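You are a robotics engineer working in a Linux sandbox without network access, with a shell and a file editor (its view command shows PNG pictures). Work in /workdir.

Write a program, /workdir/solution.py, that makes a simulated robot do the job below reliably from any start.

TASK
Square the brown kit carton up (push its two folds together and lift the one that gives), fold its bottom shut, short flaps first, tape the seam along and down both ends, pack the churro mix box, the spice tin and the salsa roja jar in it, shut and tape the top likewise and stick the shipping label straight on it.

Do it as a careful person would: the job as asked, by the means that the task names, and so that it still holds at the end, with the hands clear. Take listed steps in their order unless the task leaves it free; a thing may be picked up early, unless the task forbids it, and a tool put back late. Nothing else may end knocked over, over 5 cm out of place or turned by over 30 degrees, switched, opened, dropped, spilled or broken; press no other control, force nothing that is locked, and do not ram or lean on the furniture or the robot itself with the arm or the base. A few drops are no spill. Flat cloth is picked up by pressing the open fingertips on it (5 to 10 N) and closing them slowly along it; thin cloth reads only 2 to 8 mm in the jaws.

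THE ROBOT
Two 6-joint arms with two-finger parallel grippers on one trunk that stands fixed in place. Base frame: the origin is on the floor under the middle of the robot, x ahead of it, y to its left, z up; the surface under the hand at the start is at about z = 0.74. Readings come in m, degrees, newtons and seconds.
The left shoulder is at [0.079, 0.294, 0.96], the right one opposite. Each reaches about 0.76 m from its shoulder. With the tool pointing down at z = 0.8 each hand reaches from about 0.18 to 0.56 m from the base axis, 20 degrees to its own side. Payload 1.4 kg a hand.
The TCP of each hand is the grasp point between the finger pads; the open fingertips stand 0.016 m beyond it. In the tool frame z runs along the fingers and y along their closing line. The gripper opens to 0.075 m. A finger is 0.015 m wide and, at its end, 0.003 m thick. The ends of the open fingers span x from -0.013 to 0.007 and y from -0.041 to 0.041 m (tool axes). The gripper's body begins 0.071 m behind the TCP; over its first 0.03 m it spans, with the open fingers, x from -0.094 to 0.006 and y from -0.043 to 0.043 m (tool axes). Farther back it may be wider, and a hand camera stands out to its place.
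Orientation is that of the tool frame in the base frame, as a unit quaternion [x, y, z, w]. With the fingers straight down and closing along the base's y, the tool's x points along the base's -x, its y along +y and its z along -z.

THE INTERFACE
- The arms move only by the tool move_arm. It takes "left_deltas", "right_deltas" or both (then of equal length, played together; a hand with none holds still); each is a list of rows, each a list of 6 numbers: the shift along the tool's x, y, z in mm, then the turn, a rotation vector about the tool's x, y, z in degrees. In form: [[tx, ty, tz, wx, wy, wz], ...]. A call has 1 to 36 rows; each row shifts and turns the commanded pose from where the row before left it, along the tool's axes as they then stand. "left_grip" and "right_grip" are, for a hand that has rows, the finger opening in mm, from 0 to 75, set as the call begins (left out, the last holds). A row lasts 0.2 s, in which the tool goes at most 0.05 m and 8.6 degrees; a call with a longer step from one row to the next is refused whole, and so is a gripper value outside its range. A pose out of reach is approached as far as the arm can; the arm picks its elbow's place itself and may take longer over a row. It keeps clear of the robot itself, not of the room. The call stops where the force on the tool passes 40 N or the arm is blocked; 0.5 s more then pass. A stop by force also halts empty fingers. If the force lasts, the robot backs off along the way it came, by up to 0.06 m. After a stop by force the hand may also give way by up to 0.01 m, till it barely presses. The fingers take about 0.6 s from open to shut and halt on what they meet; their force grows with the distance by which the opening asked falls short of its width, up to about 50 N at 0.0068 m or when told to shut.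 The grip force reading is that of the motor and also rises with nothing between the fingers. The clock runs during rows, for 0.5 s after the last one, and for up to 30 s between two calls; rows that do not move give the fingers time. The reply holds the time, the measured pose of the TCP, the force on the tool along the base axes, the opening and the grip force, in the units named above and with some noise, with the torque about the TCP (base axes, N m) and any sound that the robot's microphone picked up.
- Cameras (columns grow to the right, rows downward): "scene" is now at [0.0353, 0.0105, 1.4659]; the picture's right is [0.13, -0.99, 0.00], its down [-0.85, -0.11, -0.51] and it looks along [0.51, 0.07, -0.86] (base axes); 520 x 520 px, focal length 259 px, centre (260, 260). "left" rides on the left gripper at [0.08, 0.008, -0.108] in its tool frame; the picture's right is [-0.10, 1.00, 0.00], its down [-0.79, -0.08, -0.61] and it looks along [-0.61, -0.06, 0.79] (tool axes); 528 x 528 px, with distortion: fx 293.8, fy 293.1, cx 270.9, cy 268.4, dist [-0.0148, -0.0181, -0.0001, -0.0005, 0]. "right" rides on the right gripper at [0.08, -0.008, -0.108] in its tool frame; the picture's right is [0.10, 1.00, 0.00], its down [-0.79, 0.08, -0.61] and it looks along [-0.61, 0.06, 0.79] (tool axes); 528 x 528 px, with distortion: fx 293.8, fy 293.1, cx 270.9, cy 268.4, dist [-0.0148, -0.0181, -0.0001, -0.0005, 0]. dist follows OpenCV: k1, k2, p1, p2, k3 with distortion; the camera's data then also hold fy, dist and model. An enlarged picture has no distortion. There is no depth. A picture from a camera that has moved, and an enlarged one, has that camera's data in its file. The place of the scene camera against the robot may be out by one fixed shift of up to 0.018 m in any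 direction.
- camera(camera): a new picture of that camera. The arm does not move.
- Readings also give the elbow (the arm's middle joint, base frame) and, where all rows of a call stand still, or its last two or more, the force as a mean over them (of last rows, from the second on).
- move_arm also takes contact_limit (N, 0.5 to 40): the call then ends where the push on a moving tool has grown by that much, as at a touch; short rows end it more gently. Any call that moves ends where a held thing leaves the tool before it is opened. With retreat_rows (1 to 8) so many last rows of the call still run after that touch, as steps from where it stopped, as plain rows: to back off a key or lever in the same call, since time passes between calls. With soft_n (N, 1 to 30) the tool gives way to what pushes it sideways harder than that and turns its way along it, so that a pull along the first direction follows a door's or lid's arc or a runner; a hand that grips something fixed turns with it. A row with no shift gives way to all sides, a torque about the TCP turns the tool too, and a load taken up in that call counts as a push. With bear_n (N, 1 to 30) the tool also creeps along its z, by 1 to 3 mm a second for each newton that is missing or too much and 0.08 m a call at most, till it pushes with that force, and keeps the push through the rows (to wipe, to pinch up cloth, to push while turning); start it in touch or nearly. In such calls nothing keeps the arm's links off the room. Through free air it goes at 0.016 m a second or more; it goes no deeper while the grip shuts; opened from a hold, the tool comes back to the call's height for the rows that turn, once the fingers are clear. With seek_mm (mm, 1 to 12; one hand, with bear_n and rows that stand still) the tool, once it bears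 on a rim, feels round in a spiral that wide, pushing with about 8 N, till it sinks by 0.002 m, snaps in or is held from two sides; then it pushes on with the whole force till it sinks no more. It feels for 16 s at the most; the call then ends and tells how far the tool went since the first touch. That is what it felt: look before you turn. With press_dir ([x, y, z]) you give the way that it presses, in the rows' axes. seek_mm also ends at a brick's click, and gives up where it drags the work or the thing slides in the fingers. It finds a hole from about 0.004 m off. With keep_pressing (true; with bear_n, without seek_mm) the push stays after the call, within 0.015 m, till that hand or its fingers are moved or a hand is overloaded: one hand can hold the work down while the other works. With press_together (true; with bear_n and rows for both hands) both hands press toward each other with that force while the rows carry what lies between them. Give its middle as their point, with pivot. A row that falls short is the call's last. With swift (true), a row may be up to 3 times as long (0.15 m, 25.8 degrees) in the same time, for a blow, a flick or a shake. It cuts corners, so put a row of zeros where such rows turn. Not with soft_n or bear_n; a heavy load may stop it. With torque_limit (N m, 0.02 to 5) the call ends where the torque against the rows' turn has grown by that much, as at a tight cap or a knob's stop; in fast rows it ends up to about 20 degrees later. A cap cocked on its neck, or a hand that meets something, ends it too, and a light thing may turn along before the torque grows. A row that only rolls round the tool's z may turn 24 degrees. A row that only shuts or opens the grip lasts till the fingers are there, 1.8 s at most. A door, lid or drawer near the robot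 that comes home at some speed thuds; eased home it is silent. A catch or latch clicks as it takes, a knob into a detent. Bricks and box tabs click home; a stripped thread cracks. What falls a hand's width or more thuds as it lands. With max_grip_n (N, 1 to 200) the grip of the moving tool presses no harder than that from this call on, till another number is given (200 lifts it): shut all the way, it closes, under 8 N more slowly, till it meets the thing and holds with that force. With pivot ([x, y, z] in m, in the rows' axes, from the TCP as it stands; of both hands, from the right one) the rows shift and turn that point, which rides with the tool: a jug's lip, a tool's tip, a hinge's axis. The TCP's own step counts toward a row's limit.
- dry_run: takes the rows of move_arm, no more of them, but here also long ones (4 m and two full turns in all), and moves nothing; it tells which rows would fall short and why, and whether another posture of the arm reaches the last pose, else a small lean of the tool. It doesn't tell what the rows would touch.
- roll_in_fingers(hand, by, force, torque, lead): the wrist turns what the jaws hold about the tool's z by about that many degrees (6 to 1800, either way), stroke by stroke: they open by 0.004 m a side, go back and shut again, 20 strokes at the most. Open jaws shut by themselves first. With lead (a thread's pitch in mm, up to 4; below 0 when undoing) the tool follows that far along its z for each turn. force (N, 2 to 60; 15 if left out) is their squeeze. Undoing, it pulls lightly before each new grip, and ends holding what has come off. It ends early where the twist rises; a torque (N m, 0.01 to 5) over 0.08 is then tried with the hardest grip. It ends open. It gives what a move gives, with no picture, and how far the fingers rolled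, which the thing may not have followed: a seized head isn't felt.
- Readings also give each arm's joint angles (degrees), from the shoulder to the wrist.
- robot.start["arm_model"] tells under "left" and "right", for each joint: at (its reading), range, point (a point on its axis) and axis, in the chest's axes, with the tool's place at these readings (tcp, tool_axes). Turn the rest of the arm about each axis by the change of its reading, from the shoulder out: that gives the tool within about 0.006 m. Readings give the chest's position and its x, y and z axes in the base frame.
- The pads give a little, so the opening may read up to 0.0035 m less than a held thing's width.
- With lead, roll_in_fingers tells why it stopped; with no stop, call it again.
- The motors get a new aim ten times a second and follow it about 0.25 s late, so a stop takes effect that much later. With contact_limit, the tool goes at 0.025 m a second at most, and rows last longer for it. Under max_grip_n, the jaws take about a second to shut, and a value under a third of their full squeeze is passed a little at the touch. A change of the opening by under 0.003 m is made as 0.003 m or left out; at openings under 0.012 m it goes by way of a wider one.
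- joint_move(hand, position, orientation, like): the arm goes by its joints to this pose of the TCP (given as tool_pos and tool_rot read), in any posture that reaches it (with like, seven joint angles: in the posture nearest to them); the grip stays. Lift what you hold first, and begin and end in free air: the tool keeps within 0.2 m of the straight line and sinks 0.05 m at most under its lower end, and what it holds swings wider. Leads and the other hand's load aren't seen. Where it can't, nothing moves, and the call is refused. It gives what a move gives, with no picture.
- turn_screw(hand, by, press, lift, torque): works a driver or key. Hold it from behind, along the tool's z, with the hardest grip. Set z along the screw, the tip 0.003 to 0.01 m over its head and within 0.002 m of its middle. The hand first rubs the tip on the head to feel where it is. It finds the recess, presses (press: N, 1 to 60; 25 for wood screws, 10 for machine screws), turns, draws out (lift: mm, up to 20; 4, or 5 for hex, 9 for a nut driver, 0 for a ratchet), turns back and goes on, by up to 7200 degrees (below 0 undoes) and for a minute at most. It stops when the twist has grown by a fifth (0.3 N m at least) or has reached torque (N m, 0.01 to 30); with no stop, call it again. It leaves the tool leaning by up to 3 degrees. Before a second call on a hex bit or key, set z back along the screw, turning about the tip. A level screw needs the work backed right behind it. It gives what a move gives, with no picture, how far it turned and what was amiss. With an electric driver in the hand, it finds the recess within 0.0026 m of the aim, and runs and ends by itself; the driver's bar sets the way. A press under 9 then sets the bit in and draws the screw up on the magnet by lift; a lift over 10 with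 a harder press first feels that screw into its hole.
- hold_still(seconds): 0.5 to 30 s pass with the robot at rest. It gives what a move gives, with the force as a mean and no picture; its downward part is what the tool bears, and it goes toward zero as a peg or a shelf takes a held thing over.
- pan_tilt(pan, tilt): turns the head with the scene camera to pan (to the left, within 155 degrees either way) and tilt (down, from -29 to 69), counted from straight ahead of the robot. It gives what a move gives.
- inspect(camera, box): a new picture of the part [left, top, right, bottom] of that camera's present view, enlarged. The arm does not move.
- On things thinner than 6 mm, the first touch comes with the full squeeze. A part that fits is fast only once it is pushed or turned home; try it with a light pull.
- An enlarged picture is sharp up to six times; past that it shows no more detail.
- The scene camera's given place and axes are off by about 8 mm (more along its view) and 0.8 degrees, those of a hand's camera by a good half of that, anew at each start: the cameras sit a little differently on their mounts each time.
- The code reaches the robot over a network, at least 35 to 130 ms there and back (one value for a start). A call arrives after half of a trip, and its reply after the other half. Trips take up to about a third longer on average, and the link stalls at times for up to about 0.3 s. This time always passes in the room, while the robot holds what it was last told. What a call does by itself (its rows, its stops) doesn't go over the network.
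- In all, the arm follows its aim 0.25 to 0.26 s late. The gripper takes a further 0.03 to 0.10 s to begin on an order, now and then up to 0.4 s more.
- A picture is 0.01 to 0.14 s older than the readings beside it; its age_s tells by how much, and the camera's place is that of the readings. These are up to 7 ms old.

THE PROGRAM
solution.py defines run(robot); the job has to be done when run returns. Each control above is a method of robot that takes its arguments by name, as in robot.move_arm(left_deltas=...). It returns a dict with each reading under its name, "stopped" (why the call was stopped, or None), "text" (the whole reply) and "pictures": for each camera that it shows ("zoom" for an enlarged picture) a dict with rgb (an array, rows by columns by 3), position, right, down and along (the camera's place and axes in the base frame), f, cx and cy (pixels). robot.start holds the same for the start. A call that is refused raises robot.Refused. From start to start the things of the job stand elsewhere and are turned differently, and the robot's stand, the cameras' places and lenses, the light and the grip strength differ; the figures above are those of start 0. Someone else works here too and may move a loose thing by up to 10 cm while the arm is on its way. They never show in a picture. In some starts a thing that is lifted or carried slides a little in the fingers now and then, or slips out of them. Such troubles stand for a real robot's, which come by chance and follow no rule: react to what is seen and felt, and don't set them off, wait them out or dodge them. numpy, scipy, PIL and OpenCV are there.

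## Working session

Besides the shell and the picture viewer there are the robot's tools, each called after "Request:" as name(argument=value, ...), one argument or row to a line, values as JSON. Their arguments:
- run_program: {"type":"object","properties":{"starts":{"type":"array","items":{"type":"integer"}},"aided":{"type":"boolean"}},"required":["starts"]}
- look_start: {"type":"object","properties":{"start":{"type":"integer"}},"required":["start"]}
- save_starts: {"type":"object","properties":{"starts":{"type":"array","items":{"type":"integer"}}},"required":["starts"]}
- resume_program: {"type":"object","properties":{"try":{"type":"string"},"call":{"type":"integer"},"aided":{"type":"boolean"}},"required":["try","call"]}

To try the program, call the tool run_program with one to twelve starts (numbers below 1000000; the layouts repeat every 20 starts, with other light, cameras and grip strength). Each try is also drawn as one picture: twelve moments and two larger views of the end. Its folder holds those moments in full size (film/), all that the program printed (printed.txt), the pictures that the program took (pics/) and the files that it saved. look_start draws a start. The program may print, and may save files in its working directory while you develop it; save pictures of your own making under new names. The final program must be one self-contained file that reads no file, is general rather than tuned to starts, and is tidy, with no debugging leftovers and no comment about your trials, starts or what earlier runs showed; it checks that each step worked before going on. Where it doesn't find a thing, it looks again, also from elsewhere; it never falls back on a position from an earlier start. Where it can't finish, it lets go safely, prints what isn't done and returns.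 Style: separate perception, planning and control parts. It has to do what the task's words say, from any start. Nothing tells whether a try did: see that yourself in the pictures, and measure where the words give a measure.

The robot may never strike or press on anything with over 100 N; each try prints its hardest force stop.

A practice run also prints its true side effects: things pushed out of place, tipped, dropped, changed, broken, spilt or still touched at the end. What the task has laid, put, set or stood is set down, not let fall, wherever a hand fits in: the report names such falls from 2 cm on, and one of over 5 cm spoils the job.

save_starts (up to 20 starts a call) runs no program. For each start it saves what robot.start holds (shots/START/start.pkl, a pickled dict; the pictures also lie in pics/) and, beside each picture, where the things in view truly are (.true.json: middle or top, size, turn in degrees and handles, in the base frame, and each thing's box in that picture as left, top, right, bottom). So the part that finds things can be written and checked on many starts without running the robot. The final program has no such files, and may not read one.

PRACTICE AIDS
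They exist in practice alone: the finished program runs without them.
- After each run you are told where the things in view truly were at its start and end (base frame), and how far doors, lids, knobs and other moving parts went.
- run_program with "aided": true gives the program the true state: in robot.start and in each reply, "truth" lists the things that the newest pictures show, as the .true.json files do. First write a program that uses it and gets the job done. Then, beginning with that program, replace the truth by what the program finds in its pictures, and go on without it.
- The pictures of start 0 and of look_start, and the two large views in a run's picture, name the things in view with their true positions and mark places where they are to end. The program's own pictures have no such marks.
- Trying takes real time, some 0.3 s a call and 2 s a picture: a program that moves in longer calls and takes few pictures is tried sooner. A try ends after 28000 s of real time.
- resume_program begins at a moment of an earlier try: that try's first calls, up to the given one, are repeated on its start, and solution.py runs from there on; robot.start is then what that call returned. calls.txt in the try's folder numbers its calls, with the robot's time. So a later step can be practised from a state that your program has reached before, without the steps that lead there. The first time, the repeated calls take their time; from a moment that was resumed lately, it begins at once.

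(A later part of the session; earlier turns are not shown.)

```bash
cd /workdir; cat src/80_job.py | head -330
```

```text
# ======================================================================================
# Control: the steps of the job
# ======================================================================================

def in_step(steps):
    """From a list of aims for both hands to a list for each hand."""
    return {hand: [step[hand] for step in steps] for hand in HANDS}


def leaning_into(T, push, slack):
    """A fingertip that pushes sideways stays behind its reading by the slack of the wrist."""
    return shifted(T, slack * push * [1, 1, 0])


def effort(goals, start, turning=1 / 300):
    """A cost for carrying a thing from its start to each goal."""
    turns = wrap(np.degrees(np.arctan2(goals[:, 1, 0], goals[:, 0, 0])) - azimuth(start[:3, 0]))
    return 2 * np.linalg.norm(goals[:, :3, 3] - start[:3, 3], axis=1) + turning * np.abs(turns)


class Job(Bench):
    def __init__(self, robot):
        super().__init__(robot)
        self.places = None
        self.creased = False  # whether the upper short flaps stay level
        self.taped = 0  # how many parts of the tape's way are done
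        self.labelled = False

    def fixtures(self):
        return self.room.without("carton", GUN, *GOODS)

    def weight(self):
        return CARTON_WEIGHT + sum(WEIGHTS[name] for name in self.packed)

    # ---- making room ----

    def parking(self, name, swept):
        """Places for one of the goods outside the swept part; best are those that will do until it is packed."""
        start, packing = self.poses[name], Carton(self.places.packing, ON_BOTTOM)
        goals = free_places(name, start[:2, 3], self.table, self.room.without(name, "table"), swept)
        costs = effort(goals, start) - 4 * goals[:, 1, 3] + 2 * (self.places.late.room(name, goals) < .012)
        best = np.argsort(costs)[:400]
        goals, costs = goals[best], costs[best]
        if len(goals):
            solids = self.room.without(name, "carton") + sheets(packing.faces())
            picks = packing_picks(name, goals, *plan_packing_grasps(packing, name, []), solids).max((1, 2))
            costs = costs - np.clip(picks, -.5, 1.2)
        return goals, costs

    def clear(self, swept):
        """Moves the goods out of the swept part of the table, in whichever order works, and the gun if need be."""
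        failure = None
        for name in 2 * sorted(set(GOODS) - set(self.packed), key=lambda name: -self.poses[name][1, 3]):
            if swept.room(name, self.poses[name]) < .004:
                try:
                    plan_transfer(name, self.poses[name], *self.parking(name, swept), self.room.without(name))
                except Failure as error:
                    failure = error
                    continue
                self.carry(name, lambda: self.parking(name, swept))
        if any(swept.room(name, self.poses[name]) < -.012 for name in set(GOODS) - set(self.packed)):
            raise failure or Failure("the goods are in the way")
        if swept.hits(GUN, self.poses[GUN]):
            self.move_gun(swept)

    def handiness(self, poses):
        """The merit of taking the gun with the grasp for taping, at each of these poses."""
        solids = self.room.without(GUN, "carton") + sheets(Carton(self.places.taping, ON_FLAPS).faces())
        return handling(RIGHT, poses, TAPING_GRASP[None], solids)[:, 0]

    def move_gun(self, swept):
        """Lays the gun clear of the swept part, and handy for taping if it can."""
        def choose():
            goals = free_places(GUN, self.poses[GUN][:2, 3], self.table, self.room.without(GUN, "table"), swept, .35)
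            handy, room = self.handiness(goals), self.places.late.room(GUN, goals)
            return goals, effort(goals, self.poses[GUN]) + 1.5 * (handy < .4) - np.clip(handy, -2, .8) / 2 - 15 * np.minimum(room, .02)

        self.carry(GUN, choose, [RIGHT])

    def stage_gun(self):
        for _ in range(2):
            if self.handiness(self.poses[GUN][None])[0] < .15:
                self.move_gun(Swept(cartons=[self.carton, Carton(self.places.taping, ON_FLAPS)]))

    def return_gun(self):
        """Lays the gun where it was taken from, by way of another place if no one grasp suits both."""
        def choose():
            shifts = np.array(list(itertools.product((-.012, 0, .012), (-.012, 0, .012), (-6, 0, 6))))
            goals = [resting(GUN, *(place_of(home) + shift)) for shift in shifts]
            stops = free_places(GUN, home[:2, 3], self.table, self.room.without(GUN, "table"), Swept(), .15)
            return np.array([*goals, *stops]), np.r_[np.abs(shifts) @ [15, 15, .03], 4 + 5 * effort(stops, home)]

        home = self.homes.get(GUN)
        for _ in range(4):
            if home is None or all(gap(self.poses[GUN] @ pose(point), home @ pose(point))[0] < .03 for point in (0 * X, ROLL)):
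                return
            self.carry(GUN, choose, [RIGHT])
        raise Failure("the tape gun is not back in its place")

    # ---- squaring ----

    def slide_flat(self, goal):
        """Draws the flat carton to the goal under the fingertips."""
        rig = self.rig
        strokes, width = planned(*plan_sliding(self.carton, goal, self.table, self.room.without("carton")), "reach the flat carton")
        self.rest(*set(HANDS) - set(strokes))
        rig.travel({hand: shifted(poses[0], .03 * Z) for hand, poses in strokes.items()}, dict.fromkeys(strokes, width))
        self.expect_carton()
        for hand, poses in strokes.items():
            force = 5 * (.4 * unit(poses[-1][:3, 3] - poses[0][:3, 3]) - Z)
            strokes[hand] = [poses[0], Aim(poses[0], -5 * Z), *(Aim(T, force) for T in poses[1:]), poses[-1], shifted(poses[-1], .03 * Z)]
        rig.stroke(strokes, speed=.08)
        self.note_carton(goal)
        self.rest(*strokes)
        self.see_carton()

    def square_up(self):
        """Makes room, brings the flat carton within reach of both hands and squares it."""
        if self.carton.corner > 76:
            return
        if self.places is None or self.carton.corner < 12 and self.carton.off(self.places.flat) > .03 < self.carton.off(self.places.squaring):
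            self.places = Places(self.carton.but(corner=FLAT), self.table, self.fixtures(), self.room.solids[GUN])
        places = self.places
        self.clear(places.early)
        for slides in range(4):
            (styles, score), = plan_squaring([self.carton.place], self.table, self.room.without("carton"))
            near = self.carton.off(places.squaring) < .025 + .01 * slides and abs(self.carton.place[2] - places.squaring[2]) < 4 + 2 * slides
            if score > places.squaring_score - .4 * (1 + slides) and near or self.carton.corner > 12 and score > 0:
                return self.square(styles)
            self.slide_flat(Carton(places.squaring, corner=FLAT))
        raise Failure("the flat carton does not come to its place")

    def break_open(self, styles):
        """Feels for the table beside both folds, pushes the carton against the left fingertip and lifts the right fold."""
        rig, carton = self.rig, self.carton
        floors = dict.fromkeys(HANDS, 0.)

        def on_floor(*steps):
            return in_step([{hand: Aim(shifted(aim.T, floors[hand] * Z), aim.force, aim.at) for hand, aim in step.items()} for step in steps])

        rig.travel({hand: aim.T for hand, aim in skidding(carton, styles, .014, .04).items()}, {LEFT: 0, RIGHT: SKID})
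        self.expect_carton()
        for _ in range(2):
            rig.stroke(on_floor(skidding(carton, styles, .014, 0, 0, 2.5)), speed=.08)
            floors = {hand: np.clip(floors[hand] - rig.lag(hand)[2], -.012, .012) for hand in HANDS}
        along = carton.ground[:3, 0]
        carton = carton.but(place=carton.place - (.014 + rig.lag(LEFT) @ along) * along)
        self.note_carton(carton)
        steps = [skidding(carton, styles, 0, 0, push, 2.5) for push in (0, 5, 8, 13)]
        for step, up, push in zip(steps[2:], (.04, .05), (8, 13)):
            step[RIGHT] = fold_aim(carton, RIGHT, styles[RIGHT], .257, up, (-push, 0))
        rig.stroke(on_floor(*steps), speed=.04)

    def square(self, styles):
        """Raises the right fold and bends the corners past square until they stay so."""
        rig = self.rig
        if self.carton.corner < 12:
            self.break_open(styles)
            carton = self.carton
        else:
            carton = self.carton
            rig.travel({hand: aim.T for hand, aim in raising(carton, styles, carton.corner, 0, .02).items()}, {LEFT: 0, RIGHT: SKID})
            rig.stroke(in_step([raising(carton, styles, carton.corner, 0)]), speed=.06)
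        rig.stroke(in_step([raising(carton, styles, max(corner, carton.corner), push) for corner, push in ((35, 13), (50, 9))]), speed=.06)
        if np.linalg.norm(np.subtract(*(apply(rig.tool(hand), FOLD_TIPS[hand]) for hand in HANDS))) > .35:
            raise Failure("the carton did not open")
        rig.stroke(in_step([raising(carton, styles, *step) for step in ((70, 5), (90, 3), (112, 3), (133, 3.5))]), speed=.08)
        rig.pause(5)
        steps = [raising(carton, styles, corner, 0, .018) for corner in (115, 95, 70)]
        self.note_carton(Carton(carton.place))
        rig.stroke(in_step(steps + [{hand: backed(aim.T, .04) for hand, aim in steps[-1].items()}]), speed=.15)
        self.see_carton(*self.other_states())
        if self.carton.corner <= 76:
            raise Failure("the carton does not stay square")

    # ---- turning ----

    def turn(self, goal, angle):
        """Takes the carton by its ends, rolls it about its length and sets it down at the goal."""
        rig, start = self.rig, self.carton
        poses, lengthwise, width = planned(*plan_turning(start, goal, angle, self.room.without("carton")), "turn the carton")
        squeeze = SQUEEZE + len(self.packed)

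        def aims(k, off=0., push=0., lift=0.):
            return {hand: Aim(shifted(poses[hand][k], -SIDE[hand] * off * lengthwise[k]), SIDE[hand] * push * lengthwise[k] + lift * Z)
                    for hand in HANDS}

        rig.travel({hand: aim.T for hand, aim in aims(0, .025).items()}, {LEFT: width, RIGHT: 0})
        self.expect_carton()
        rig.stroke(in_step([aims(0), aims(0, 0, squeeze)]), speed=.06)
        if abs((rig.lag(LEFT) - rig.lag(RIGHT)) @ lengthwise[0]) > .022:
            raise Failure("the hands did not meet the carton's ends")
        rig.stroke(in_step([aims(k, 0, squeeze, self.weight() / 2) for k in range(1, len(lengthwise) - 1)] + [aims(-1, 0, squeeze)]), speed=.1)
        self.note_carton(goal)
        rig.stroke(in_step([aims(-1), aims(-1, .03)]), speed=.08)
        if not self.see_carton(*[start.but(place=goal.place)] * bool(angle)) or self.carton.stance != goal.stance:
            raise Failure("the carton did not turn")

    def grip_flap(self, hand, T):
        self.rig.stroke({hand: [T]})
        self.rig.grip({hand: 0}, max_grip_n=200)
        if not .0012 < self.rig.widths[hand] < .008:
            raise Failure("the jaws missed a flap")

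    def lead(self, goal, plan, force):
        """Takes the carton by a flap and leads it to the goal, with a force for its weight or friction."""
        rig, start = self.rig, self.carton
        hand, (*poses, entry, exit) = planned(*plan, "take the carton by a flap")
        self.rest(OTHER[hand])
        rig.travel({hand: entry}, {hand: LEADING_GAP})
        self.expect_carton()
        self.grip_flap(hand, poses[0])
        rig.stroke({hand: [*(Aim(T, force) for T in poses[1:-1]), poses[-1]]}, speed=.1)
        self.note_carton(goal)
        rig.grip({hand: LEADING_GAP})
        rig.stroke({hand: [exit]}, speed=.2)
        if not self.see_carton(*[start.but(place=goal.place)] * (start.stance != goal.stance)) or self.carton.stance != goal.stance:
            raise Failure("the carton did not follow the hand")

    def shift(self, place, within=.02):
        """Slides the carton to a place, by a flap or else between both hands."""
        for tries in range(3):
            if self.carton.off(place) > within + .008 * tries:
                goal = self.carton.but(place=place)
                plan = plan_leading(self.carton, goal, self.room.without("carton"))
                if plan[1] > -9 or self.carton.loose and self.carton.short.min() < 80:
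                    self.lead(goal, plan, self.weight() / 2 * unit(goal.T[:3, 3] - self.carton.T[:3, 3]))
                else:
                    self.turn(goal, 0)

    def roll_up(self, handy):
        """Stands the lying carton on its far end, after sliding it to the handy place or near it if need be."""
        solids = self.room.without("carton")

        def score(place):
            goal = self.carton.but(place=place)
            leading = plan_leading(self.carton, goal, solids)[1] + .5 if goal.loose else 1
            return min(self.places.upright(goal, solids)[1], leading, 100 * clearance(surface_points(goal.faces()), .005, solids[1:]))

        if self.places.upright(self.carton, solids)[1] < -.3:
            self.shift(max(handy + np.array([(0, 0, 0), (.02, -.04, -5), (.04, -.08, -5), (.04, 0, 0)]), key=score), .012)
        goal = self.places.upright(self.carton, solids)[0]
        self.lead(goal, plan_standing(self.carton, goal, solids), self.weight() * Z)

    def stand_up(self):
        """Stands the squared carton bottom up."""
        if self.carton.stance == LYING:
            self.square_up()
            self.roll_up(self.places.squaring + DRIFT)

    def turn_over(self):
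        """Stands the carton on its taped bottom, in two quarter turns."""
        lying = Carton(self.places.turning, short=90, long=90)
        if self.carton.stance == ON_FLAPS:
            self.clear(self.places.turning_over_sweep(self.fixtures(), self.room.solids[GUN]))
            if plan_turning(self.carton, lying, -90, self.room.without("carton"))[1] < .1:
                self.shift(lying.place, .012)
            self.turn(lying, -90)
        if self.carton.stance == LYING:
            self.roll_up(lying.place)

    # ---- folding and taping ----

    def fold(self, hand, poses, pushes, backing):
        """Folds a long flap step by step as it gives. The other hand may back the carton, and then feels how far it sways."""
        rig, other, across = self.rig, OTHER[hand], self.carton.lid[:3, 1]
        flap = np.equal(LONG, "back" if hand == LEFT else "front")
        bent = self.carton.long[flap][0]
        k, least = 1 + sum(angle < bent - 5 for angle, _ in PLOUGHING[1:]), 6 if bent < 5 else 2.5
        rig.stroke({hand: poses[:k], **({other: [backing]} if backing else {})})
        inward, last = unit(pushes[0] * [1, 1, 0]), len(poses) - 1
        origin, sway, farther, force = rig.lag(other), np.zeros(3), 0., (least + .5) * pushes[k]
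        for _ in range(len(poses) + 9):
            paths = {hand: [Aim(shifted(leaning_into(poses[k], pushes[k], .007), sway + farther * inward), force)]}
            if backing:
                paths[other] = [Aim(backing.T, backing.force - np.clip(force @ across, -BACKING, BACKING) * across)]
            self.note_carton(self.carton.but(long=np.maximum(self.carton.long, flap * SPRUNG * PLOUGHING[k][0] / 90)))
            rig.stroke(paths, speed=.1)
            swayed = bool(backing) * (origin - rig.lag(other)) @ across * across
            lag, sway = rig.lag(hand) + swayed - sway, swayed
            if k == last and lag @ (inward - Z) < .019:
                return sway + farther * inward
            force = force + rig.force_for(hand, lag)
            pushing, aside = np.clip(force @ pushes[k], least, 14), force - force @ pushes[k] * pushes[k]
            if k == last:  # the tip has slid down the flap toward its crease
                k, farther, pushing, aside = last - 2, farther + .01, least, 0 * Z
            else:
                k += int(lag @ pushes[k] < .009 and abs(lag @ np.cross(pushes[k], self.carton.lid[:3, 0])) < .012)
            force = pushing * pushes[k] + aside / max(1, np.linalg.norm(aside) / (2 if k == last else 4))
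        self.creased = self.carton.long[0] > 25
        raise Failure("a long flap does not give")

    def crease(self, wall):
        """Bends a short flap in between the jaws; the hand bears down through the carton's middle."""
        rig, carton = self.rig, self.carton
        hand, (*poses, entry, exit) = planned(*plan_creasing(carton, wall, self.room.without("carton")), "crease a short flap")
        self.rest(OTHER[hand])
        rig.travel({hand: entry}, {hand: LEADING_GAP})
        self.expect_carton()
        self.grip_flap(hand, poses[0])
        bending = [*poses[1:-1], between(*poses[-3:-1], 1.25)]
        self.note_carton(carton.but(short=np.where(np.equal(SHORT, wall), CREASED, carton.short)))
        rig.stroke({hand: [Aim(T, -3.5 * Z, apply(inv(T), carton.lid[:3, 3])) for T in bending]}, speed=.1, wait=2)
        rig.stroke({hand: poses[-1:]})
        rig.grip({hand: LEADING_GAP})
        rig.stroke({hand: [exit]}, speed=.2)
        if not self.see_carton() or abs(self.carton.corner - 90) > 14:
            raise Failure("the carton went askew under a short flap")

    def overbend_short_flaps(self):
        """Bends both short flaps far past level, since they spring back by two fifths."""
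        rig = self.rig
        poses, pushes = planned(*plan_overbending(self.carton, self.room.without("carton")), "fold the short flaps")
        rig.travel({hand: poses[hand][0] for hand in HANDS}, dict.fromkeys(HANDS, 0))
        self.expect_carton()
        rig.stroke({hand: [poses[hand][1], Aim(poses[hand][2], 1.5 * pushes[hand][2])] for hand in HANDS}, speed=.1)
        self.note_carton(self.carton.but(short=60))
        forces = np.full(2, 4.5)
        for k in (3, 4, 5, 6, 6):
            rig.stroke({hand: [Aim(leaning_into(poses[hand][k], pushes[hand][k], .018), force * pushes[hand][k])]
                        for hand, force in zip(HANDS, forces)}, speed=.1)
            forces = np.clip(forces + [rig.force_for(hand, rig.lag(hand)) @ pushes[hand][k] for hand in HANDS], 3, 8)
            forces = np.clip(forces, forces.mean() - .6, forces.mean() + .6)
        bent = all(rig.lag(hand) @ pushes[hand][6] < .014 for hand in HANDS)
        rig.pause(8)
        rig.stroke({hand: [*poses[hand][[5, 4, 3, 2, 1]], shifted(poses[hand][1], .04 * Z)] for hand in HANDS}, speed=.15)
        if not bent:
            raise Failure("the short flaps do not give")
```

```bash
cd /workdir; cat src/80_job.py | tail -n +331
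```

```text
        self.note_carton(self.carton.but(short=90))
        self.see_carton()

    def fold_short_flaps(self):
        def score(place):
            carton, solids = self.carton.but(place=place), self.room.without("carton")
            return min([plan_overbending(carton, solids)[1]] + [plan_creasing(carton, wall, solids)[1] for wall in uncreased])

        while not self.creased:
            uncreased = [wall for wall, angle in zip(SHORT, self.carton.short) if angle < 15]
            if self.carton.short.min() > 80 and score(self.carton.place) <= -9:
                return
            if score(self.carton.place) < -.3:
                self.shift(max(self.places.folding, key=score))
            if uncreased:
                self.crease(uncreased[0])
            else:
                self.overbend_short_flaps()
                self.creased = True

    def shut_long_flaps(self):
        """Folds the far long flap and pins it, then folds the near one; the left hand stays on both."""
        rig, across = self.rig, self.carton.lid[:3, 1]
        grip, poses, pushes, spreading = planned(*plan_long_flaps(self.carton, self.room.without("carton")), "shut the long flaps")
        *far, above = poses[RIGHT]
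        if self.carton.long[1] > 15:
            grip = shifted(grip, .045 * Z)
        rig.travel({LEFT: shifted(grip, .055 * Z), RIGHT: above}, {LEFT: GRIPPING_GAP, RIGHT: 0})
        self.expect_carton()
        rig.stroke({LEFT: [grip]})
        origin = rig.lag(LEFT)
        rig.grip({LEFT: .001}, max_grip_n=200)
        gripped = rig.widths[LEFT] > .0015
        self.fold(RIGHT, far, pushes[RIGHT], Aim(grip, -4 * Z) if gripped else None)
        pin = Aim(rig.aims[RIGHT].T, -PINNING * Z)
        rig.stroke({LEFT: [grip], RIGHT: [pin]})
        drift = gripped * (origin - rig.lag(LEFT)) @ across * across
        self.note_carton(self.carton.but(place=self.carton.place + drift))
        if not gripped:
            place = self.carton.place
            self.see_carton()
            drift = (self.carton.place - place) * [1, 1, 0]
            rig.travel({LEFT: shifted(grip, drift)})
        *near, above = [shifted(T, drift) for T in poses[LEFT]]
        rig.grip({LEFT: .03})
        rig.stroke({LEFT: [shifted(grip, .055 * Z + drift)]}, speed=.15)
        rig.stroke({LEFT: [shifted(above, .03 * Z), above]}, speed=.2, turning=40, openings={LEFT: 0})
        drift = drift + self.fold(LEFT, near, pushes[LEFT], pin)
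        spreading = [Aim(shifted(T, drift), -force * Z) for T, force in zip(spreading, SPREADING)]
        rig.stroke({LEFT: spreading[:2], RIGHT: [pin]})
        rig.stroke({LEFT: spreading[2:]}, openings={LEFT: HOLDING_GAP})
        rig.lift_off(RIGHT)
        if abs(rig.lag(LEFT)[2]) > .012 or abs(rig.lag(LEFT) @ across) > .022:
            raise Failure("the long flaps do not lie flat")
        self.note_carton(self.carton.but(short=90, long=90))

    def take_gun(self):
        for _ in range(3):
            self.stage_gun()
            try:
                if self.take(RIGHT, GUN, TAPING_GRASP):
                    return
            except Stopped:
                if self.rig.loads[RIGHT]:
                    raise
                self.rig.stroke({RIGHT: [backed(self.rig.tool(RIGHT), APPROACH)]}, openings={RIGHT: OPEN}, max_grip_n=200)
                self.find(GUN)
        raise Failure("the tape gun could not be picked up")

    def measure_for_taping(self):
        """Measures the carton with the camera of the hand that is to guide the gun."""
        seen = self.see_carton()
        carton, fit = self.sight_carton(self.carton, hand=RIGHT)
        if fit > SURE:
            self.note_carton(carton)
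        elif not seen:
            raise Failure("the carton is not to be seen")

    def lay(self, roller, part, places):
        """Rolls one of the four parts of the tape on; a part that was done before makes no sound."""
        if not self.rig.aims[RIGHT].force.any():
            roller.land(*places[0])
        roller.roll(places, part < self.taped)
        self.taped = max(self.taped, part + 1)
        self.note_carton(roller.carton)

    def tape(self):
        """Runs one strip up the right wall, along the seam and down the left wall, and cuts it."""
        rig, roller = self.rig, Roller(self.rig, self.carton)
        wall, first_half, second_half = TAPE_WAY
        if self.taped < 2:
            roller.come(*first_half[0])
            roller.feel(*first_half[0])
            roller.glide((*first_half[0], .014), (-END - BEND / 2, 106, .025), (-END - BEND, 110, .028), (*wall[0], .025), (*wall[0], .01))
            self.lay(roller, 0, wall)
            roller.glide(wall[-1], (-END - BEND, 110, .01), (-END - BEND / 2, 106, .014), (*first_half[0], .012))
            self.lay(roller, 1, first_half)
            self.lift_left()
        else:
            roller.come(*second_half[0])
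        self.lay(roller, 2, second_half)
        last, hold = planned(*plan_taping(self.carton, self.room.without("carton")), "hold the carton against the roller")
        roller.glide(second_half[-1], (END, last, .012), (END + BEND / 2, last, .02), (END + BEND, last, .022))
        rig.travel({LEFT: shifted(hold.T, .03 * Z)}, {LEFT: 0})
        rig.stroke({LEFT: [hold.T, Aim(hold.T, hold.force * Z), hold]})
        roller.glide((END + BEND, last, .03), (BRINK, last, .025), (BRINK, last, .006))
        self.lay(roller, 3, [(BRINK, last), (TAIL, last)])
        roller.glide((TAIL, last), (TAIL + .01, last, .008))
        self.lift_left()
        roller.glide(*CUTTING)

    def lift_left(self):
        self.rig.lift_off(LEFT)
        self.rest(LEFT)

    def seal(self):
        """Folds the upper end shut, short flaps first, and tapes it."""
        if self.taped < 4:
            self.stage_gun()
            self.fold_short_flaps()
            if self.carton.off(self.places.taping) > .035 or tapability(self.carton, self.room.without("carton")) < 0:
                self.shift(self.places.taping, .012)
            if self.taped < 2:
                self.shut_long_flaps()
            self.measure_for_taping()
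            self.take_gun()
            self.tape()
            self.put(RIGHT, self.poses[GUN])
        self.see_carton(self.carton.but(long=SPRUNG))
        self.taped = 0
        if self.carton.long.min() < 80:
            raise Failure("the tape does not hold the flaps")
        self.creased = False

    # ---- packing and labelling ----

    def pick_for_packing(self, name, beside):
        """Picks one of the goods up with a grasp that leaves room in the carton, after laying it handier if need be."""
        grips, rooms = plan_packing_grasps(self.carton, name, beside)

        def handier():
            goals = free_places(name, self.poses[name][:2, 3], self.table, self.room.without(name, "table"), Swept(cartons=[self.carton]))
            goals = goals[np.argsort(effort(goals, self.poses[name]) - 4 * goals[:, 1, 3])[:600]]
            picks = packing_picks(name, goals, grips, rooms, self.room.without(name)).max((1, 2))
            return goals[picks > -9], effort(goals[picks > -9], self.poses[name]) - picks[picks > -9]

        for _ in range(4):
            scores = packing_picks(name, self.poses[name][None], grips, rooms, self.room.without(name))[0]
            side, k = np.unravel_index(scores.argmax(), scores.shape)
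            if scores.max() <= -9:
                self.carry(name, handier)
            elif self.take(LEFT, name, symmetries(name)[side] @ grips[k]):
                self.rig.loads[LEFT].T = self.rig.loads[LEFT].T @ symmetries(name)[side]
                return grips[k]
        raise Failure(f"the {name} could not be picked up")

    def pack(self, name):
        """Sets one of the goods down on the carton's floor."""
        rig = self.rig
        if name in self.packed:
            return
        if self.carton.off(self.places.packing) > .05 or roominess(self.carton) < roominess(self.carton.but(place=self.places.packing)) - .002:
            self.shift(self.places.packing, .012)
        self.rest(RIGHT)
        beside = [s for other, T in self.packed.items() for s in thing_solids(other, self.carton.ground @ T)]
        grip = self.pick_for_packing(name, beside)
        self.see_carton()
        way = plan_packing_way(self.carton, name, grip, beside)
        rig.travel({LEFT: way[-1]})
        self.expect_carton()
        for level, legs in ((5, way[5:4:-1]), (2, way[4:1:-1]), (0, way[1::-1])):
            rig.stroke({LEFT: legs}, speed=.09)
            if level == 2:
                rig.settle(LEFT)
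            if rig.lag(LEFT)[2] < -.018:
                rig.stroke({LEFT: way[level + 1:]})
                raise Failure(f"the {name} does not go down into the carton")
        if not rig.holds(LEFT):
            raise Failure(f"the {name} has slipped out of the fingers")
        self.packed[name] = resting_in(name, inv(self.carton.ground) @ rig.tool(LEFT) @ rig.loads[LEFT].T)
        rig.loads[LEFT] = None
        rig.grip({LEFT: gripped_width(name) + .012}, max_grip_n=200)
        rig.stroke({LEFT: way[1:]}, speed=.15)

    def label_on_feeder(self):
        return self.confirm(LABEL, [self.rig.view("scene", apply(self.poses[LABEL], CORNERS * .11))], self.poses[LABEL])

    def label_on_carton(self):
        """The label's place on the carton's top, if it is there."""
        lid = self.carton.lid @ pose(BOARD * Z)
        for hand in (None, RIGHT):
            view = self.look_from(hand, lid[:3, 3]) if hand else self.rig.view("scene", apply(lid, CORNERS * [.16, .12, .02]))
            place, fit = fit_thing([view], LABEL, self.carton.place - [0, 0, 90], (.05, .05, 15), lid[2, 3] - SHAPES[LABEL][1])
            if fit > LIKELY:
                return place_of(inv(self.carton.ground) @ planar(*place, TABLE))

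    def lay_label(self):
        """Takes the label by its overhang, lays it along the seam and presses it on."""
        rig = self.rig

        def plan(carton):
            return plan_label(self.poses[LABEL], carton, self.room.without(LABEL, "carton"))

        if plan(self.carton)[1] < .35:
            self.shift(max(self.places.labelling, key=lambda place: plan(self.carton.but(place=place))[1]))
        self.rest(*HANDS)
        if not self.label_on_feeder():
            self.find(LABEL)
        pinch, held, spot, laying, taps = planned(*plan(self.carton), "stick the label on")
        pinch = self.poses[LABEL] @ pinch
        rig.travel({LEFT: backed(pinch, .045)}, {LEFT: PINCH_GAP})
        rig.settle(LEFT)
        rig.stroke({LEFT: [pinch]}, speed=.08)
        rig.grip({LEFT: 0}, wait=.6)
        del self.room.solids[LABEL]
        rig.stroke({LEFT: [shifted(pinch, .015 * Z), shifted(pinch, .07 * Z)]}, speed=.06)
        rig.loads[LEFT] = Load(LABEL, held)
        rig.travel({LEFT: laying[0]})
        if self.label_on_feeder():
            rig.loads[LEFT] = None
            raise Failure("the fingers missed the label")
        self.expect_carton()
        rig.stroke({LEFT: laying[1:]}, speed=.05)
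        rig.loads[LEFT], self.labelled = None, True
        rig.travel({RIGHT: shifted(taps[0], .03 * Z)}, {RIGHT: .04})
        rig.stroke({RIGHT: [taps[0], Aim(taps[0], -TAPPING * Z)]}, speed=.08)
        rig.grip({LEFT: .008})
        away = shifted(laying[-1], -.03 * spot[:3, 1])
        rig.stroke({LEFT: [away, shifted(away, .04 * Z)]}, speed=.05)
        self.rest(LEFT)
        for width in (.056, .016):
            rig.stroke({RIGHT: [rig.aims[RIGHT].T, shifted(rig.aims[RIGHT].T, .012 * Z)]})
            rig.grip({RIGHT: width})
            rig.stroke({RIGHT: [aim for T in taps for aim in (shifted(T, .01 * Z), T, Aim(T, -TAPPING * Z), Aim(T, -TAPPING * Z), T, shifted(T, .01 * Z))]})
            taps = taps[::-1]
        rig.stroke({RIGHT: [shifted(taps[0], .05 * Z)]})

    def stick_label(self):
        if not self.labelled:
            self.lay_label()
        self.rest(*HANDS)
        self.see_carton()
        place = self.label_on_carton()
        if place is None:
            raise Failure("the label is not to be seen on the carton")
        if abs(wrap(place[2] + 90, 180)) > 10:
            print("The label has come to lie askew.")

    # ---- the whole job ----

    def other_states(self):
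        """What else the carton may look like after a step that went amiss."""
        carton = self.carton
        if carton.stance == LYING and carton.loose:
            return [carton.but(corner=corner) for corner in (FLAT, 25, 45, 65, 90)] + [Carton(carton.place, ON_FLAPS)]
        if carton.stance == LYING:
            return [Carton(carton.place, ON_BOTTOM), Carton(carton.place, ON_FLAPS, short=90, long=90)]
        states = [carton.but(long=SPRUNG if carton.long.min() > 80 else 90)] * bool(self.taped)
        if carton.loose:
            return states + [Carton(carton.place, corner=corner) for corner in (60, 90) if carton.short.max() < 20]
        return states + [Carton(carton.place, short=90, long=90)] * (not self.packed)

    def recover(self):
        if self.creased and self.taped < 2:
            self.note_carton(self.carton.but(long=np.minimum(self.carton.long, SPRUNG)))
        self.let_go()
        if self.places:
            self.see_carton(*self.other_states())
            if self.carton.long.min() < 80:
                self.taped = min(self.taped, 1)
        for name in sorted(self.lost):
            self.find(name)

    def attempt(self, step, *arguments):
        """Does a step, with a fresh look and a new beginning where it fails."""
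        for left in (3, 2, 1, 0):
            try:
                if left < 3:
                    self.recover()
                return step(*arguments)
            except Failure:
                if not left:
                    raise

    def steps(self):
        return [("finding the things", self.survey), ("squaring the carton", self.square_up),
                ("standing it bottom up", self.stand_up), ("shutting and taping its bottom", self.seal),
                ("turning it over", self.turn_over), *((f"packing the {name}", self.pack, name) for name in GOODS),
                ("shutting and taping its top", self.seal), ("sticking the label on", self.stick_label),
                ("putting the tape gun back", self.return_gun)]
```

```bash
cd /workdir; cat src/60_rig.py src/75_roller.py
```

```text
# ======================================================================================
# Control: the robot, moved in true (calibrated) poses
# ======================================================================================

ROW_TIME, ROW_SHIFT, ROW_TURN, ROWS_A_CALL = .2, .048, 8.2, 36


class Stopped(Failure):
    """The robot ended a move early."""


class Load:
    """What a hand carries: its name, its pose in the tool frame, its weight and where that acts."""

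    def __init__(self, name, T, weight=0., middle=(0, 0, 0)):
        self.name, self.T, self.weight, self.middle = name, T, weight, apply(T, middle)


class Rig:
    def __init__(self, robot, room):
        self.robot, self.room, self.calibration = robot, room, Calibration()
        self.reply, self.read_poses, self.readings, self.widths = {}, {}, {}, {}
        self.read(robot.start)
        self.commanded = dict(self.read_poses)
        self.aims = {hand: Aim(self.tool(hand)) for hand in HANDS}
        self.shares = dict.fromkeys(HANDS, 1.)  # of the aims' forces
        self.openings = dict(self.widths)
        self.loads = {hand: None for hand in HANDS}
        self.routes = {hand: [] for hand in HANDS}
        self.scene = robot.start["pictures"]["scene"]

    def read(self, reply):
        self.reply = reply
        for hand in HANDS:
            self.read_poses[hand] = pose(reply[hand + "_tool_pos"], Rotation.from_quat(reply[hand + "_tool_rot"]).as_matrix())
            self.readings[hand] = np.delete(reply[hand + "_joint angles"], 2)
            exact = inverse(hand, self.read_poses[hand])[0]
            if np.abs(exact - self.readings[hand]).max() < .5:
                self.readings[hand] = exact
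            self.widths[hand] = reply[hand + "_gripper_width"]

    def angles(self, hand):
        return self.readings[hand] + self.calibration.offsets[hand]

    def tool(self, hand):
        return forward(hand, self.angles(hand))

    def balls(self, hand, width=None):
        load = self.loads[hand]
        carried = thing_balls(load.name, load.T) if load else NO_BALLS
        return np.vstack([hand_balls(self.widths[hand] if width is None else width), carried])

    def body(self, hand):
        return arm_balls(hand, self.angles(hand), self.balls(hand))

    def recalibrate(self, calibration):
        self.calibration = calibration
        self.aims = {hand: Aim(self.tool(hand)) for hand in HANDS}

    def command_for(self, hand, q, aim=None, share=1.):
        """The pose to command so that the arm comes to rest at the true angles q, with a share of the aim's force."""
        ahead = q - self.calibration.offsets[hand]
        if self.loads[hand]:
            ahead = ahead + give(hand, q, self.loads[hand].middle, self.loads[hand].weight * Z)
        if aim is not None and aim.force.any():
            ahead = ahead + share * straining(hand, q, aim.at, aim.force)[0]
        return forward(hand, np.clip(ahead, LIMITS[:, 0] + .5, LIMITS[:, 1] - .5))

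    def rows(self, hand, poses):
        steps = [inv(a) @ b for a, b in zip([self.commanded[hand], *poses], poses)]
        return [np.r_[1000 * step[:3, 3], rotation_vector(step[:3, :3])].tolist() for step in steps]

    def send(self, commands, openings=None, **options):
        """Plays equally long lists of commanded poses, one per row."""
        for first in range(0, max(len(poses) for poses in commands.values()), ROWS_A_CALL):
            call = dict(options)
            for hand, poses in commands.items():
                poses = poses[first:first + ROWS_A_CALL]
                call[hand + "_deltas"], self.commanded[hand] = self.rows(hand, poses), poses[-1]
                if first == 0 and hand in (openings or {}):
                    self.openings[hand] = openings[hand]
                    call[hand + "_grip"] = 1000 * float(openings[hand])
            self.read(self.robot.move_arm(**call))
            stop = self.reply["stopped"]
            if stop:
                self.commanded = dict(self.read_poses)
                self.aims = {hand: Aim(self.tool(hand)) for hand in HANDS}
                raise Stopped(stop)

    def crowded(self, commands, openings):
        """Whether the robot would cut the rows short because a commanded arm meets the other one or the trunk."""
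        bodies = [arm_balls(hand, inverse(hand, np.array(commands.get(hand, [self.commanded[hand]])))[0],
                            hand_balls(max(self.widths[hand], openings.get(hand, 0)))) for hand in HANDS]
        if apart(*bodies).min() > .03 and all(clearance(*body, PLATFORM).min() > .008 for body in bodies):
            return False
        rows = {hand + "_deltas": self.rows(hand, poses[::-1 - len(poses) // 12][::-1]) for hand, poses in commands.items()}
        return "would meet" in self.robot.dry_run(**rows)["text"]

    def along(self, paths, share, speed, turning):
        """The commands, row by row, that take the hands through their aims with a share of the forces."""
        commands = {hand: [] for hand in paths}
        last, aims = dict(self.commanded), dict(self.aims)

        def command(hand, aim):
            return self.command_for(hand, reaching(hand, aim.T), aim, share)

        for k in range(max(len(path) for path in paths.values())):
            goals = {hand: path[min(k, len(path) - 1)] for hand, path in paths.items()}
            ends = {hand: command(hand, aim) for hand, aim in goals.items()}
            spans = np.array([gap(last[hand], ends[hand]) for hand in paths]).max(0)
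            count = max(1, int(np.ceil((spans / [speed, turning]).max() / ROW_TIME - .1)))
            for hand in paths:
                drift = inv(command(hand, aims[hand])) @ last[hand]
                for t in np.arange(1, count + 1) / count:
                    commands[hand].append(command(hand, aims[hand].toward(goals[hand], t)) @ between(drift, np.eye(4), t))
            last.update(ends)
            aims.update(goals)
        return commands

    def stroke(self, paths, speed=.12, turning=35, openings=None, wait=0., heedless=False, **options):
        """Takes the hands through their lists of aims or poses, in step and in straight lines; with less force where they crowd."""
        paths = {hand: [a if isinstance(a, Aim) else Aim(a) for a in path] for hand, path in paths.items()}
        pressing = {hand: [aim] for hand, aim in self.aims.items() if aim.force.any()}
        for share in (1, .88, .76, .64, .5):
            commands = self.along(paths if share == 1 else {**pressing, **paths}, share, speed, turning)
            if heedless or not self.crowded(commands, openings or {}):
                break
        else:
            raise Failure("the robot is in its own way")
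        self.aims.update({hand: path[-1] for hand, path in paths.items()})
        self.shares.update(dict.fromkeys(commands, share))
        rest = round(wait / ROW_TIME)
        self.send(self.paced({hand: poses + poses[-1:] * rest for hand, poses in commands.items()}), openings, **options)

    def relax(self):
        """Ends all pressing, and reckons anew from where the hands then are."""
        self.stroke({hand: [self.tool(hand)] for hand in HANDS}, heedless=True)
        for hand in HANDS:
            if gap(self.tool(hand), self.aims[hand].T)[0] > .012:
                self.commanded[hand], self.aims[hand] = self.command_for(hand, self.angles(hand)), Aim(self.tool(hand))

    def paced(self, commands, factor=1):
        """Splits the rows that are too long."""
        result = {hand: [] for hand in commands}
        last = dict(self.commanded)
        for poses in zip(*commands.values()):
            spans = np.array([gap(last[hand], T) for hand, T in zip(commands, poses)]).max(0)
            count = int((spans / [ROW_SHIFT, ROW_TURN]).max() / factor) + 1
            for hand, T in zip(commands, poses):
                result[hand] += [between(last[hand], T, (k + 1) / count) for k in range(count)]
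                last[hand] = T
        return result

    def grip(self, openings, wait=.4, **options):
        self.send({hand: [self.commanded[hand]] * max(1, round(wait / ROW_TIME)) for hand in openings}, openings, **options)

    def pause(self, seconds):
        while seconds > .4:
            self.read(self.robot.hold_still(seconds=min(seconds, 30.)))
            seconds -= 30

    def travel(self, goals, openings=None):
        """Brings the hands to their poses through free air, together where they can."""
        changes = {hand: width for hand, width in (openings or {}).items() if abs(width - self.openings[hand]) > .001}
        if changes:
            self.grip(changes, .2, max_grip_n=200)
        solids = self.room.without()
        balls = {hand: self.balls(hand, changes.get(hand)) for hand in HANDS}
        targets = {hand: reaching(hand, T) for hand, T in goals.items()}
        for order in itertools.permutations(goals):
            at, routes = {hand: self.angles(hand) for hand in HANDS}, {}
            try:
                for hand in order:
                    other = arm_balls(OTHER[hand], at[OTHER[hand]], balls[OTHER[hand]])
                    routes[hand] = find_route(hand, at[hand], targets[hand], balls[hand], solids, other, self.routes[hand])
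                    at[hand] = targets[hand]
                break
            except Failure:
                if order[-1] == next(iter(goals)):
                    raise
        self.routes.update(routes)
        pace = 1 if any(self.loads[hand] for hand in goals) else 2
        rows = {hand: self.timed(hand, route, pace) for hand, route in routes.items()}
        if len(rows) == 2:
            first, second = order
            for delay in range(len(rows[first]) + 1):
                timing = {first: rows[first], second: rows[second][:1] * delay + rows[second]}
                count = max(len(q) for q in timing.values())
                timing = {hand: np.array(q + q[-1:] * (count - len(q))) for hand, q in timing.items()}
                if apart(*(arm_balls(hand, timing[hand], balls[hand]) for hand in HANDS)).min() > .03:
                    break
            rows = timing
        commands = {hand: [self.command_for(hand, q) for q in angles[1:]] for hand, angles in rows.items()}
        self.aims.update({hand: Aim(T) for hand, T in goals.items()})
        self.send(self.paced(commands, pace), **({"swift": True} if pace > 1 else {}))
        for hand, T in goals.items():
            if (np.array(gap(self.tool(hand), T)) > np.array([.007, 2.5]) * (2 if self.loads[hand] else 1)).any():
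                self.restate(hand)
            if (np.array(gap(self.tool(hand), T)) > [.025, 10]).any():
                raise Failure(f"the {hand} hand does not arrive")

    def restate(self, hand):
        """Gives the commanded pose outright; rows only add to it, and the robot loses it at every stop."""
        T = self.commanded[hand]
        with contextlib.suppress(self.robot.Refused):
            self.read(self.robot.joint_move(hand=hand, position=T[:3, 3].tolist(), like=list(self.reply[hand + "_joint angles"]),
                                            orientation=Rotation.from_matrix(T[:3, :3]).as_quat().tolist()))

    @staticmethod
    def timed(hand, route, pace):
        """The joint angles at each row of a route, slower around its corners."""
        rows = [route[0]]
        for a, b in zip(route, route[1:]):
            tools = forward(hand, np.linspace(a, b, 9))
            span = max((np.array(gap(p, q)) / [ROW_SHIFT, ROW_TURN]).max() for p, q in zip(tools, tools[1:])) * 8.3
            steps = np.ones(int(span / pace) + 1 + (pace > 1))
            steps[[0, -1]] = 1 / pace
            rows += [a + (b - a) * t for t in np.cumsum(steps) / steps.sum()]
        return rows

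    def settle(self, *hands, within=.002):
        """Moves hands that stand in free air by what they still lack to their aims."""
        commands = {}
        for hand in hands:
            lack = self.aims[hand].T @ inv(self.tool(hand))
            distance, angle = gap(self.aims[hand].T, self.tool(hand))
            if distance > within or angle > 1.5:
                commands[hand] = [lack @ self.commanded[hand]]
        if commands:
            self.send(self.paced(commands))

    def holds(self, hand):
        """Whether the jaws are still as far apart as their load keeps them."""
        load = self.loads[hand]
        return load is not None and (load.name == LABEL or abs(self.widths[hand] - gripped_width(load.name)) < .007)

    def idle(self, hand):
        return self.loads[hand] is None and not self.aims[hand].force.any()

    def lag(self, hand):
        """From where the aimed point of the tool is to where it should be."""
        aim = self.aims[hand]
        return apply(aim.T, aim.at) - apply(self.tool(hand), aim.at)

    def exerted(self, hand):
        """The force that the aimed point of the tool exerts, judged by the yielding of the joints."""
        aim, q = self.aims[hand], self.angles(hand)
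        share = self.shares[hand] * straining(hand, q, aim.at, aim.force)[1]
        return share * aim.force + np.linalg.solve(compliance(hand, q, aim.at), self.lag(hand))

    def lift_off(self, hand, height=.04):
        """Ends a downward press where the hand has come to be, so that it drags nothing along."""
        here = shifted(self.aims[hand].T, -self.lag(hand) * [1, 1, 0])
        self.stroke({hand: [here, shifted(here, height * Z)]}, speed=.15)

    def heard(self, sound):
        return any(sound in line.partition("heard:")[2] for line in self.reply["text"].splitlines())

    def force_for(self, hand, shift):
        """The force that takes the aimed point of the tool most of this way against a steady resistance."""
        return np.linalg.solve(compliance(hand, self.angles(hand), self.aims[hand].at) + .001 * np.eye(3), shift)

    def face_table(self):
        """Turns the head, where the scene camera rides on it, to the middle of the table."""
        if "head pan, tilt" in self.robot.start:
            self.read(self.robot.pan_tilt(pan=-15, tilt=57))
            self.scene = self.robot.camera(camera="scene")["pictures"]["scene"]

    def view(self, camera, around=None, bare=()):
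        """A new view; the scene camera's is enlarged to the given points. What a bare hand holds is not masked."""
        if around is None:
            picture = self.robot.camera(camera=camera)["pictures"][camera]
        else:
            whole = View("scene", self.scene, picture_pose(self.scene) @ self.calibration.errors["scene"])
            uv, size = whole.project(around), np.array(whole.rgb.shape[1::-1])
            low, high = np.clip(uv.min(0), 0, size - 60), np.clip(uv.max(0), 60, size)
            picture = self.robot.inspect(camera="scene", box=[int(c) for c in (*low, *high)])["pictures"]["zoom"]
        view = View(camera, picture, picture_pose(picture))
        view.readings = dict(self.readings)
        view.mount = view.T if camera == "scene" else inv(self.read_poses[camera]) @ view.T
        view.T = self.calibration.camera_pose(view)
        for hand in HANDS:
            view.hide(*(arm_balls(hand, self.angles(hand), hand_balls(self.widths[hand])) if hand in bare else self.body(hand)))
        if camera == "scene" and np.linalg.norm(view.T[:2, 3]) > .2:
            view.hide(np.linspace([0, 0, .6], [0, 0, 1.45], 30), np.full(30, .035))
            view.hide(np.array([[.03, y, 1.47] for y in (-.05, 0, .05)]), np.full(3, .06))
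        return view


# ======================================================================================
# Control: the tape gun's roller
# ======================================================================================

FEELING = 2.5  # a touch too light for tape to stick


class Roller:
    """Guides the roller along the tape's way.

    Sight and touch tell how far it is off its reckoned place: by one shift in the room and one that turns with the gun.
    """

    def __init__(self, rig, carton):
        self.rig, self.carton = rig, carton
        self.errors, self.doubt = np.zeros(6), np.diag([.007, .007, .007, .009, .006, .004]) ** 2
        self.aside, self.drag, self.left_lag = 0., 0., None
        self.follow()

    def gun(self):
        return self.rig.tool(RIGHT) @ self.rig.loads[RIGHT].T

    def error(self, gun):
        return self.errors[:3] + gun[:3, :3] @ self.errors[3:]

    def learn(self, direction, value, noise):
        """Takes in the error that was measured along a direction, and tells by how much that was a surprise."""
        row = np.r_[direction, direction @ self.gun()[:3, :3]]
        gain, surprise = self.doubt @ row / (row @ self.doubt @ row + noise ** 2), value - row @ self.errors
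        self.errors, self.doubt = self.errors + gain * surprise, self.doubt - np.outer(gain, row @ self.doubt)
        return surprise

    def follow(self):
        """While the left hand holds the carton, it feels how that sways or slides."""
        lag = None if self.rig.idle(LEFT) else self.rig.lag(LEFT) * [1, 1, 0]
        if lag is not None and self.left_lag is not None:
            self.carton = self.carton.but(place=self.carton.place + self.left_lag - lag)
        self.left_lag = lag

    def sight(self):
        """Measures the gun with the scene camera, unless its hub is hidden."""
        view = self.rig.view("scene", apply(self.gun(), HUB) + .06 * CORNERS, bare=[RIGHT])
        values, directions, fit = find_hub(view, self.gun())
        if fit > SURE:
            for direction, value in zip(directions, values):
                self.learn(direction, value, .005)

    def aim(self, along, elevation, off=0., force=0., drag=0.):
        gun, push = on_seam(self.carton, along, elevation, off)
        held = self.rig.loads[RIGHT].T
        return Aim(shifted(gun, self.aside * gun[:3, 2] - self.error(gun)) @ inv(held),
                   force * push + drag * np.cross(push, gun[:3, 2]), apply(held, ROLLER))

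    def come(self, along, elevation):
        self.rig.travel({RIGHT: self.aim(along, elevation, .035).T})
        self.sight()
        self.glide((along, elevation, .01))

    def glide(self, *steps):
        """Takes the roller through places (along, elevation, off) without pressing."""
        self.rig.stroke({RIGHT: [self.aim(*step) for step in steps]})
        self.follow()

    def bear(self, along, elevation, force=LAYING, rolling=False):
        """Presses at a place, or rolls to it; tells how much deeper than expected the roller went."""
        rig = self.rig
        rig.stroke({RIGHT: [self.aim(along, elevation, 0, force, rolling * self.drag)]}, speed=.1)
        self.follow()
        gun, push = on_seam(self.carton, along, elevation)
        error = (apply(gun, ROLLER) - apply(self.gun(), ROLLER)) @ push
        if rolling and error - self.error(gun) @ push < -.015:
            raise Failure("the roller has run off the carton")
        self.doubt[:3, :3] += .003 ** 2 * np.outer(push, push)
        self.drag = rolling * np.clip(rig.exerted(RIGHT) @ np.cross(push, gun[:3, 2]), -1.5, 2.5)
        return -self.learn(push, error, .001)

    def feel(self, along, elevation):
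        """Feels for the carton and stays just off it."""
        for _ in range(4):
            deeper = self.bear(along, elevation, FEELING)
            self.glide((along, elevation, .002))
            if deeper < .008:
                return
        raise Failure("the roller does not meet the carton")

    def land(self, along, elevation):
        """Comes down on the carton from close by, since a press from afar makes the roller swerve."""
        self.feel(along, elevation)
        self.bear(along, elevation)

    def roll(self, places, taped):
        """Rolls from the first place through the others. Where no tape is heard to run on bare card, it tries again to either side."""
        for start, end in zip(places, places[1:]):
            for swerve in (0, .013, -.026, None):
                self.bear(*end, LAYING + .5 * bool(swerve), rolling=True)
                if taped or self.rig.heard("rip"):
                    break
                if swerve is None:
                    raise Failure("the tape does not take")
                self.glide((*end, .01))
                self.aside += swerve
                self.glide((*start, .01))
                self.land(*start)
```

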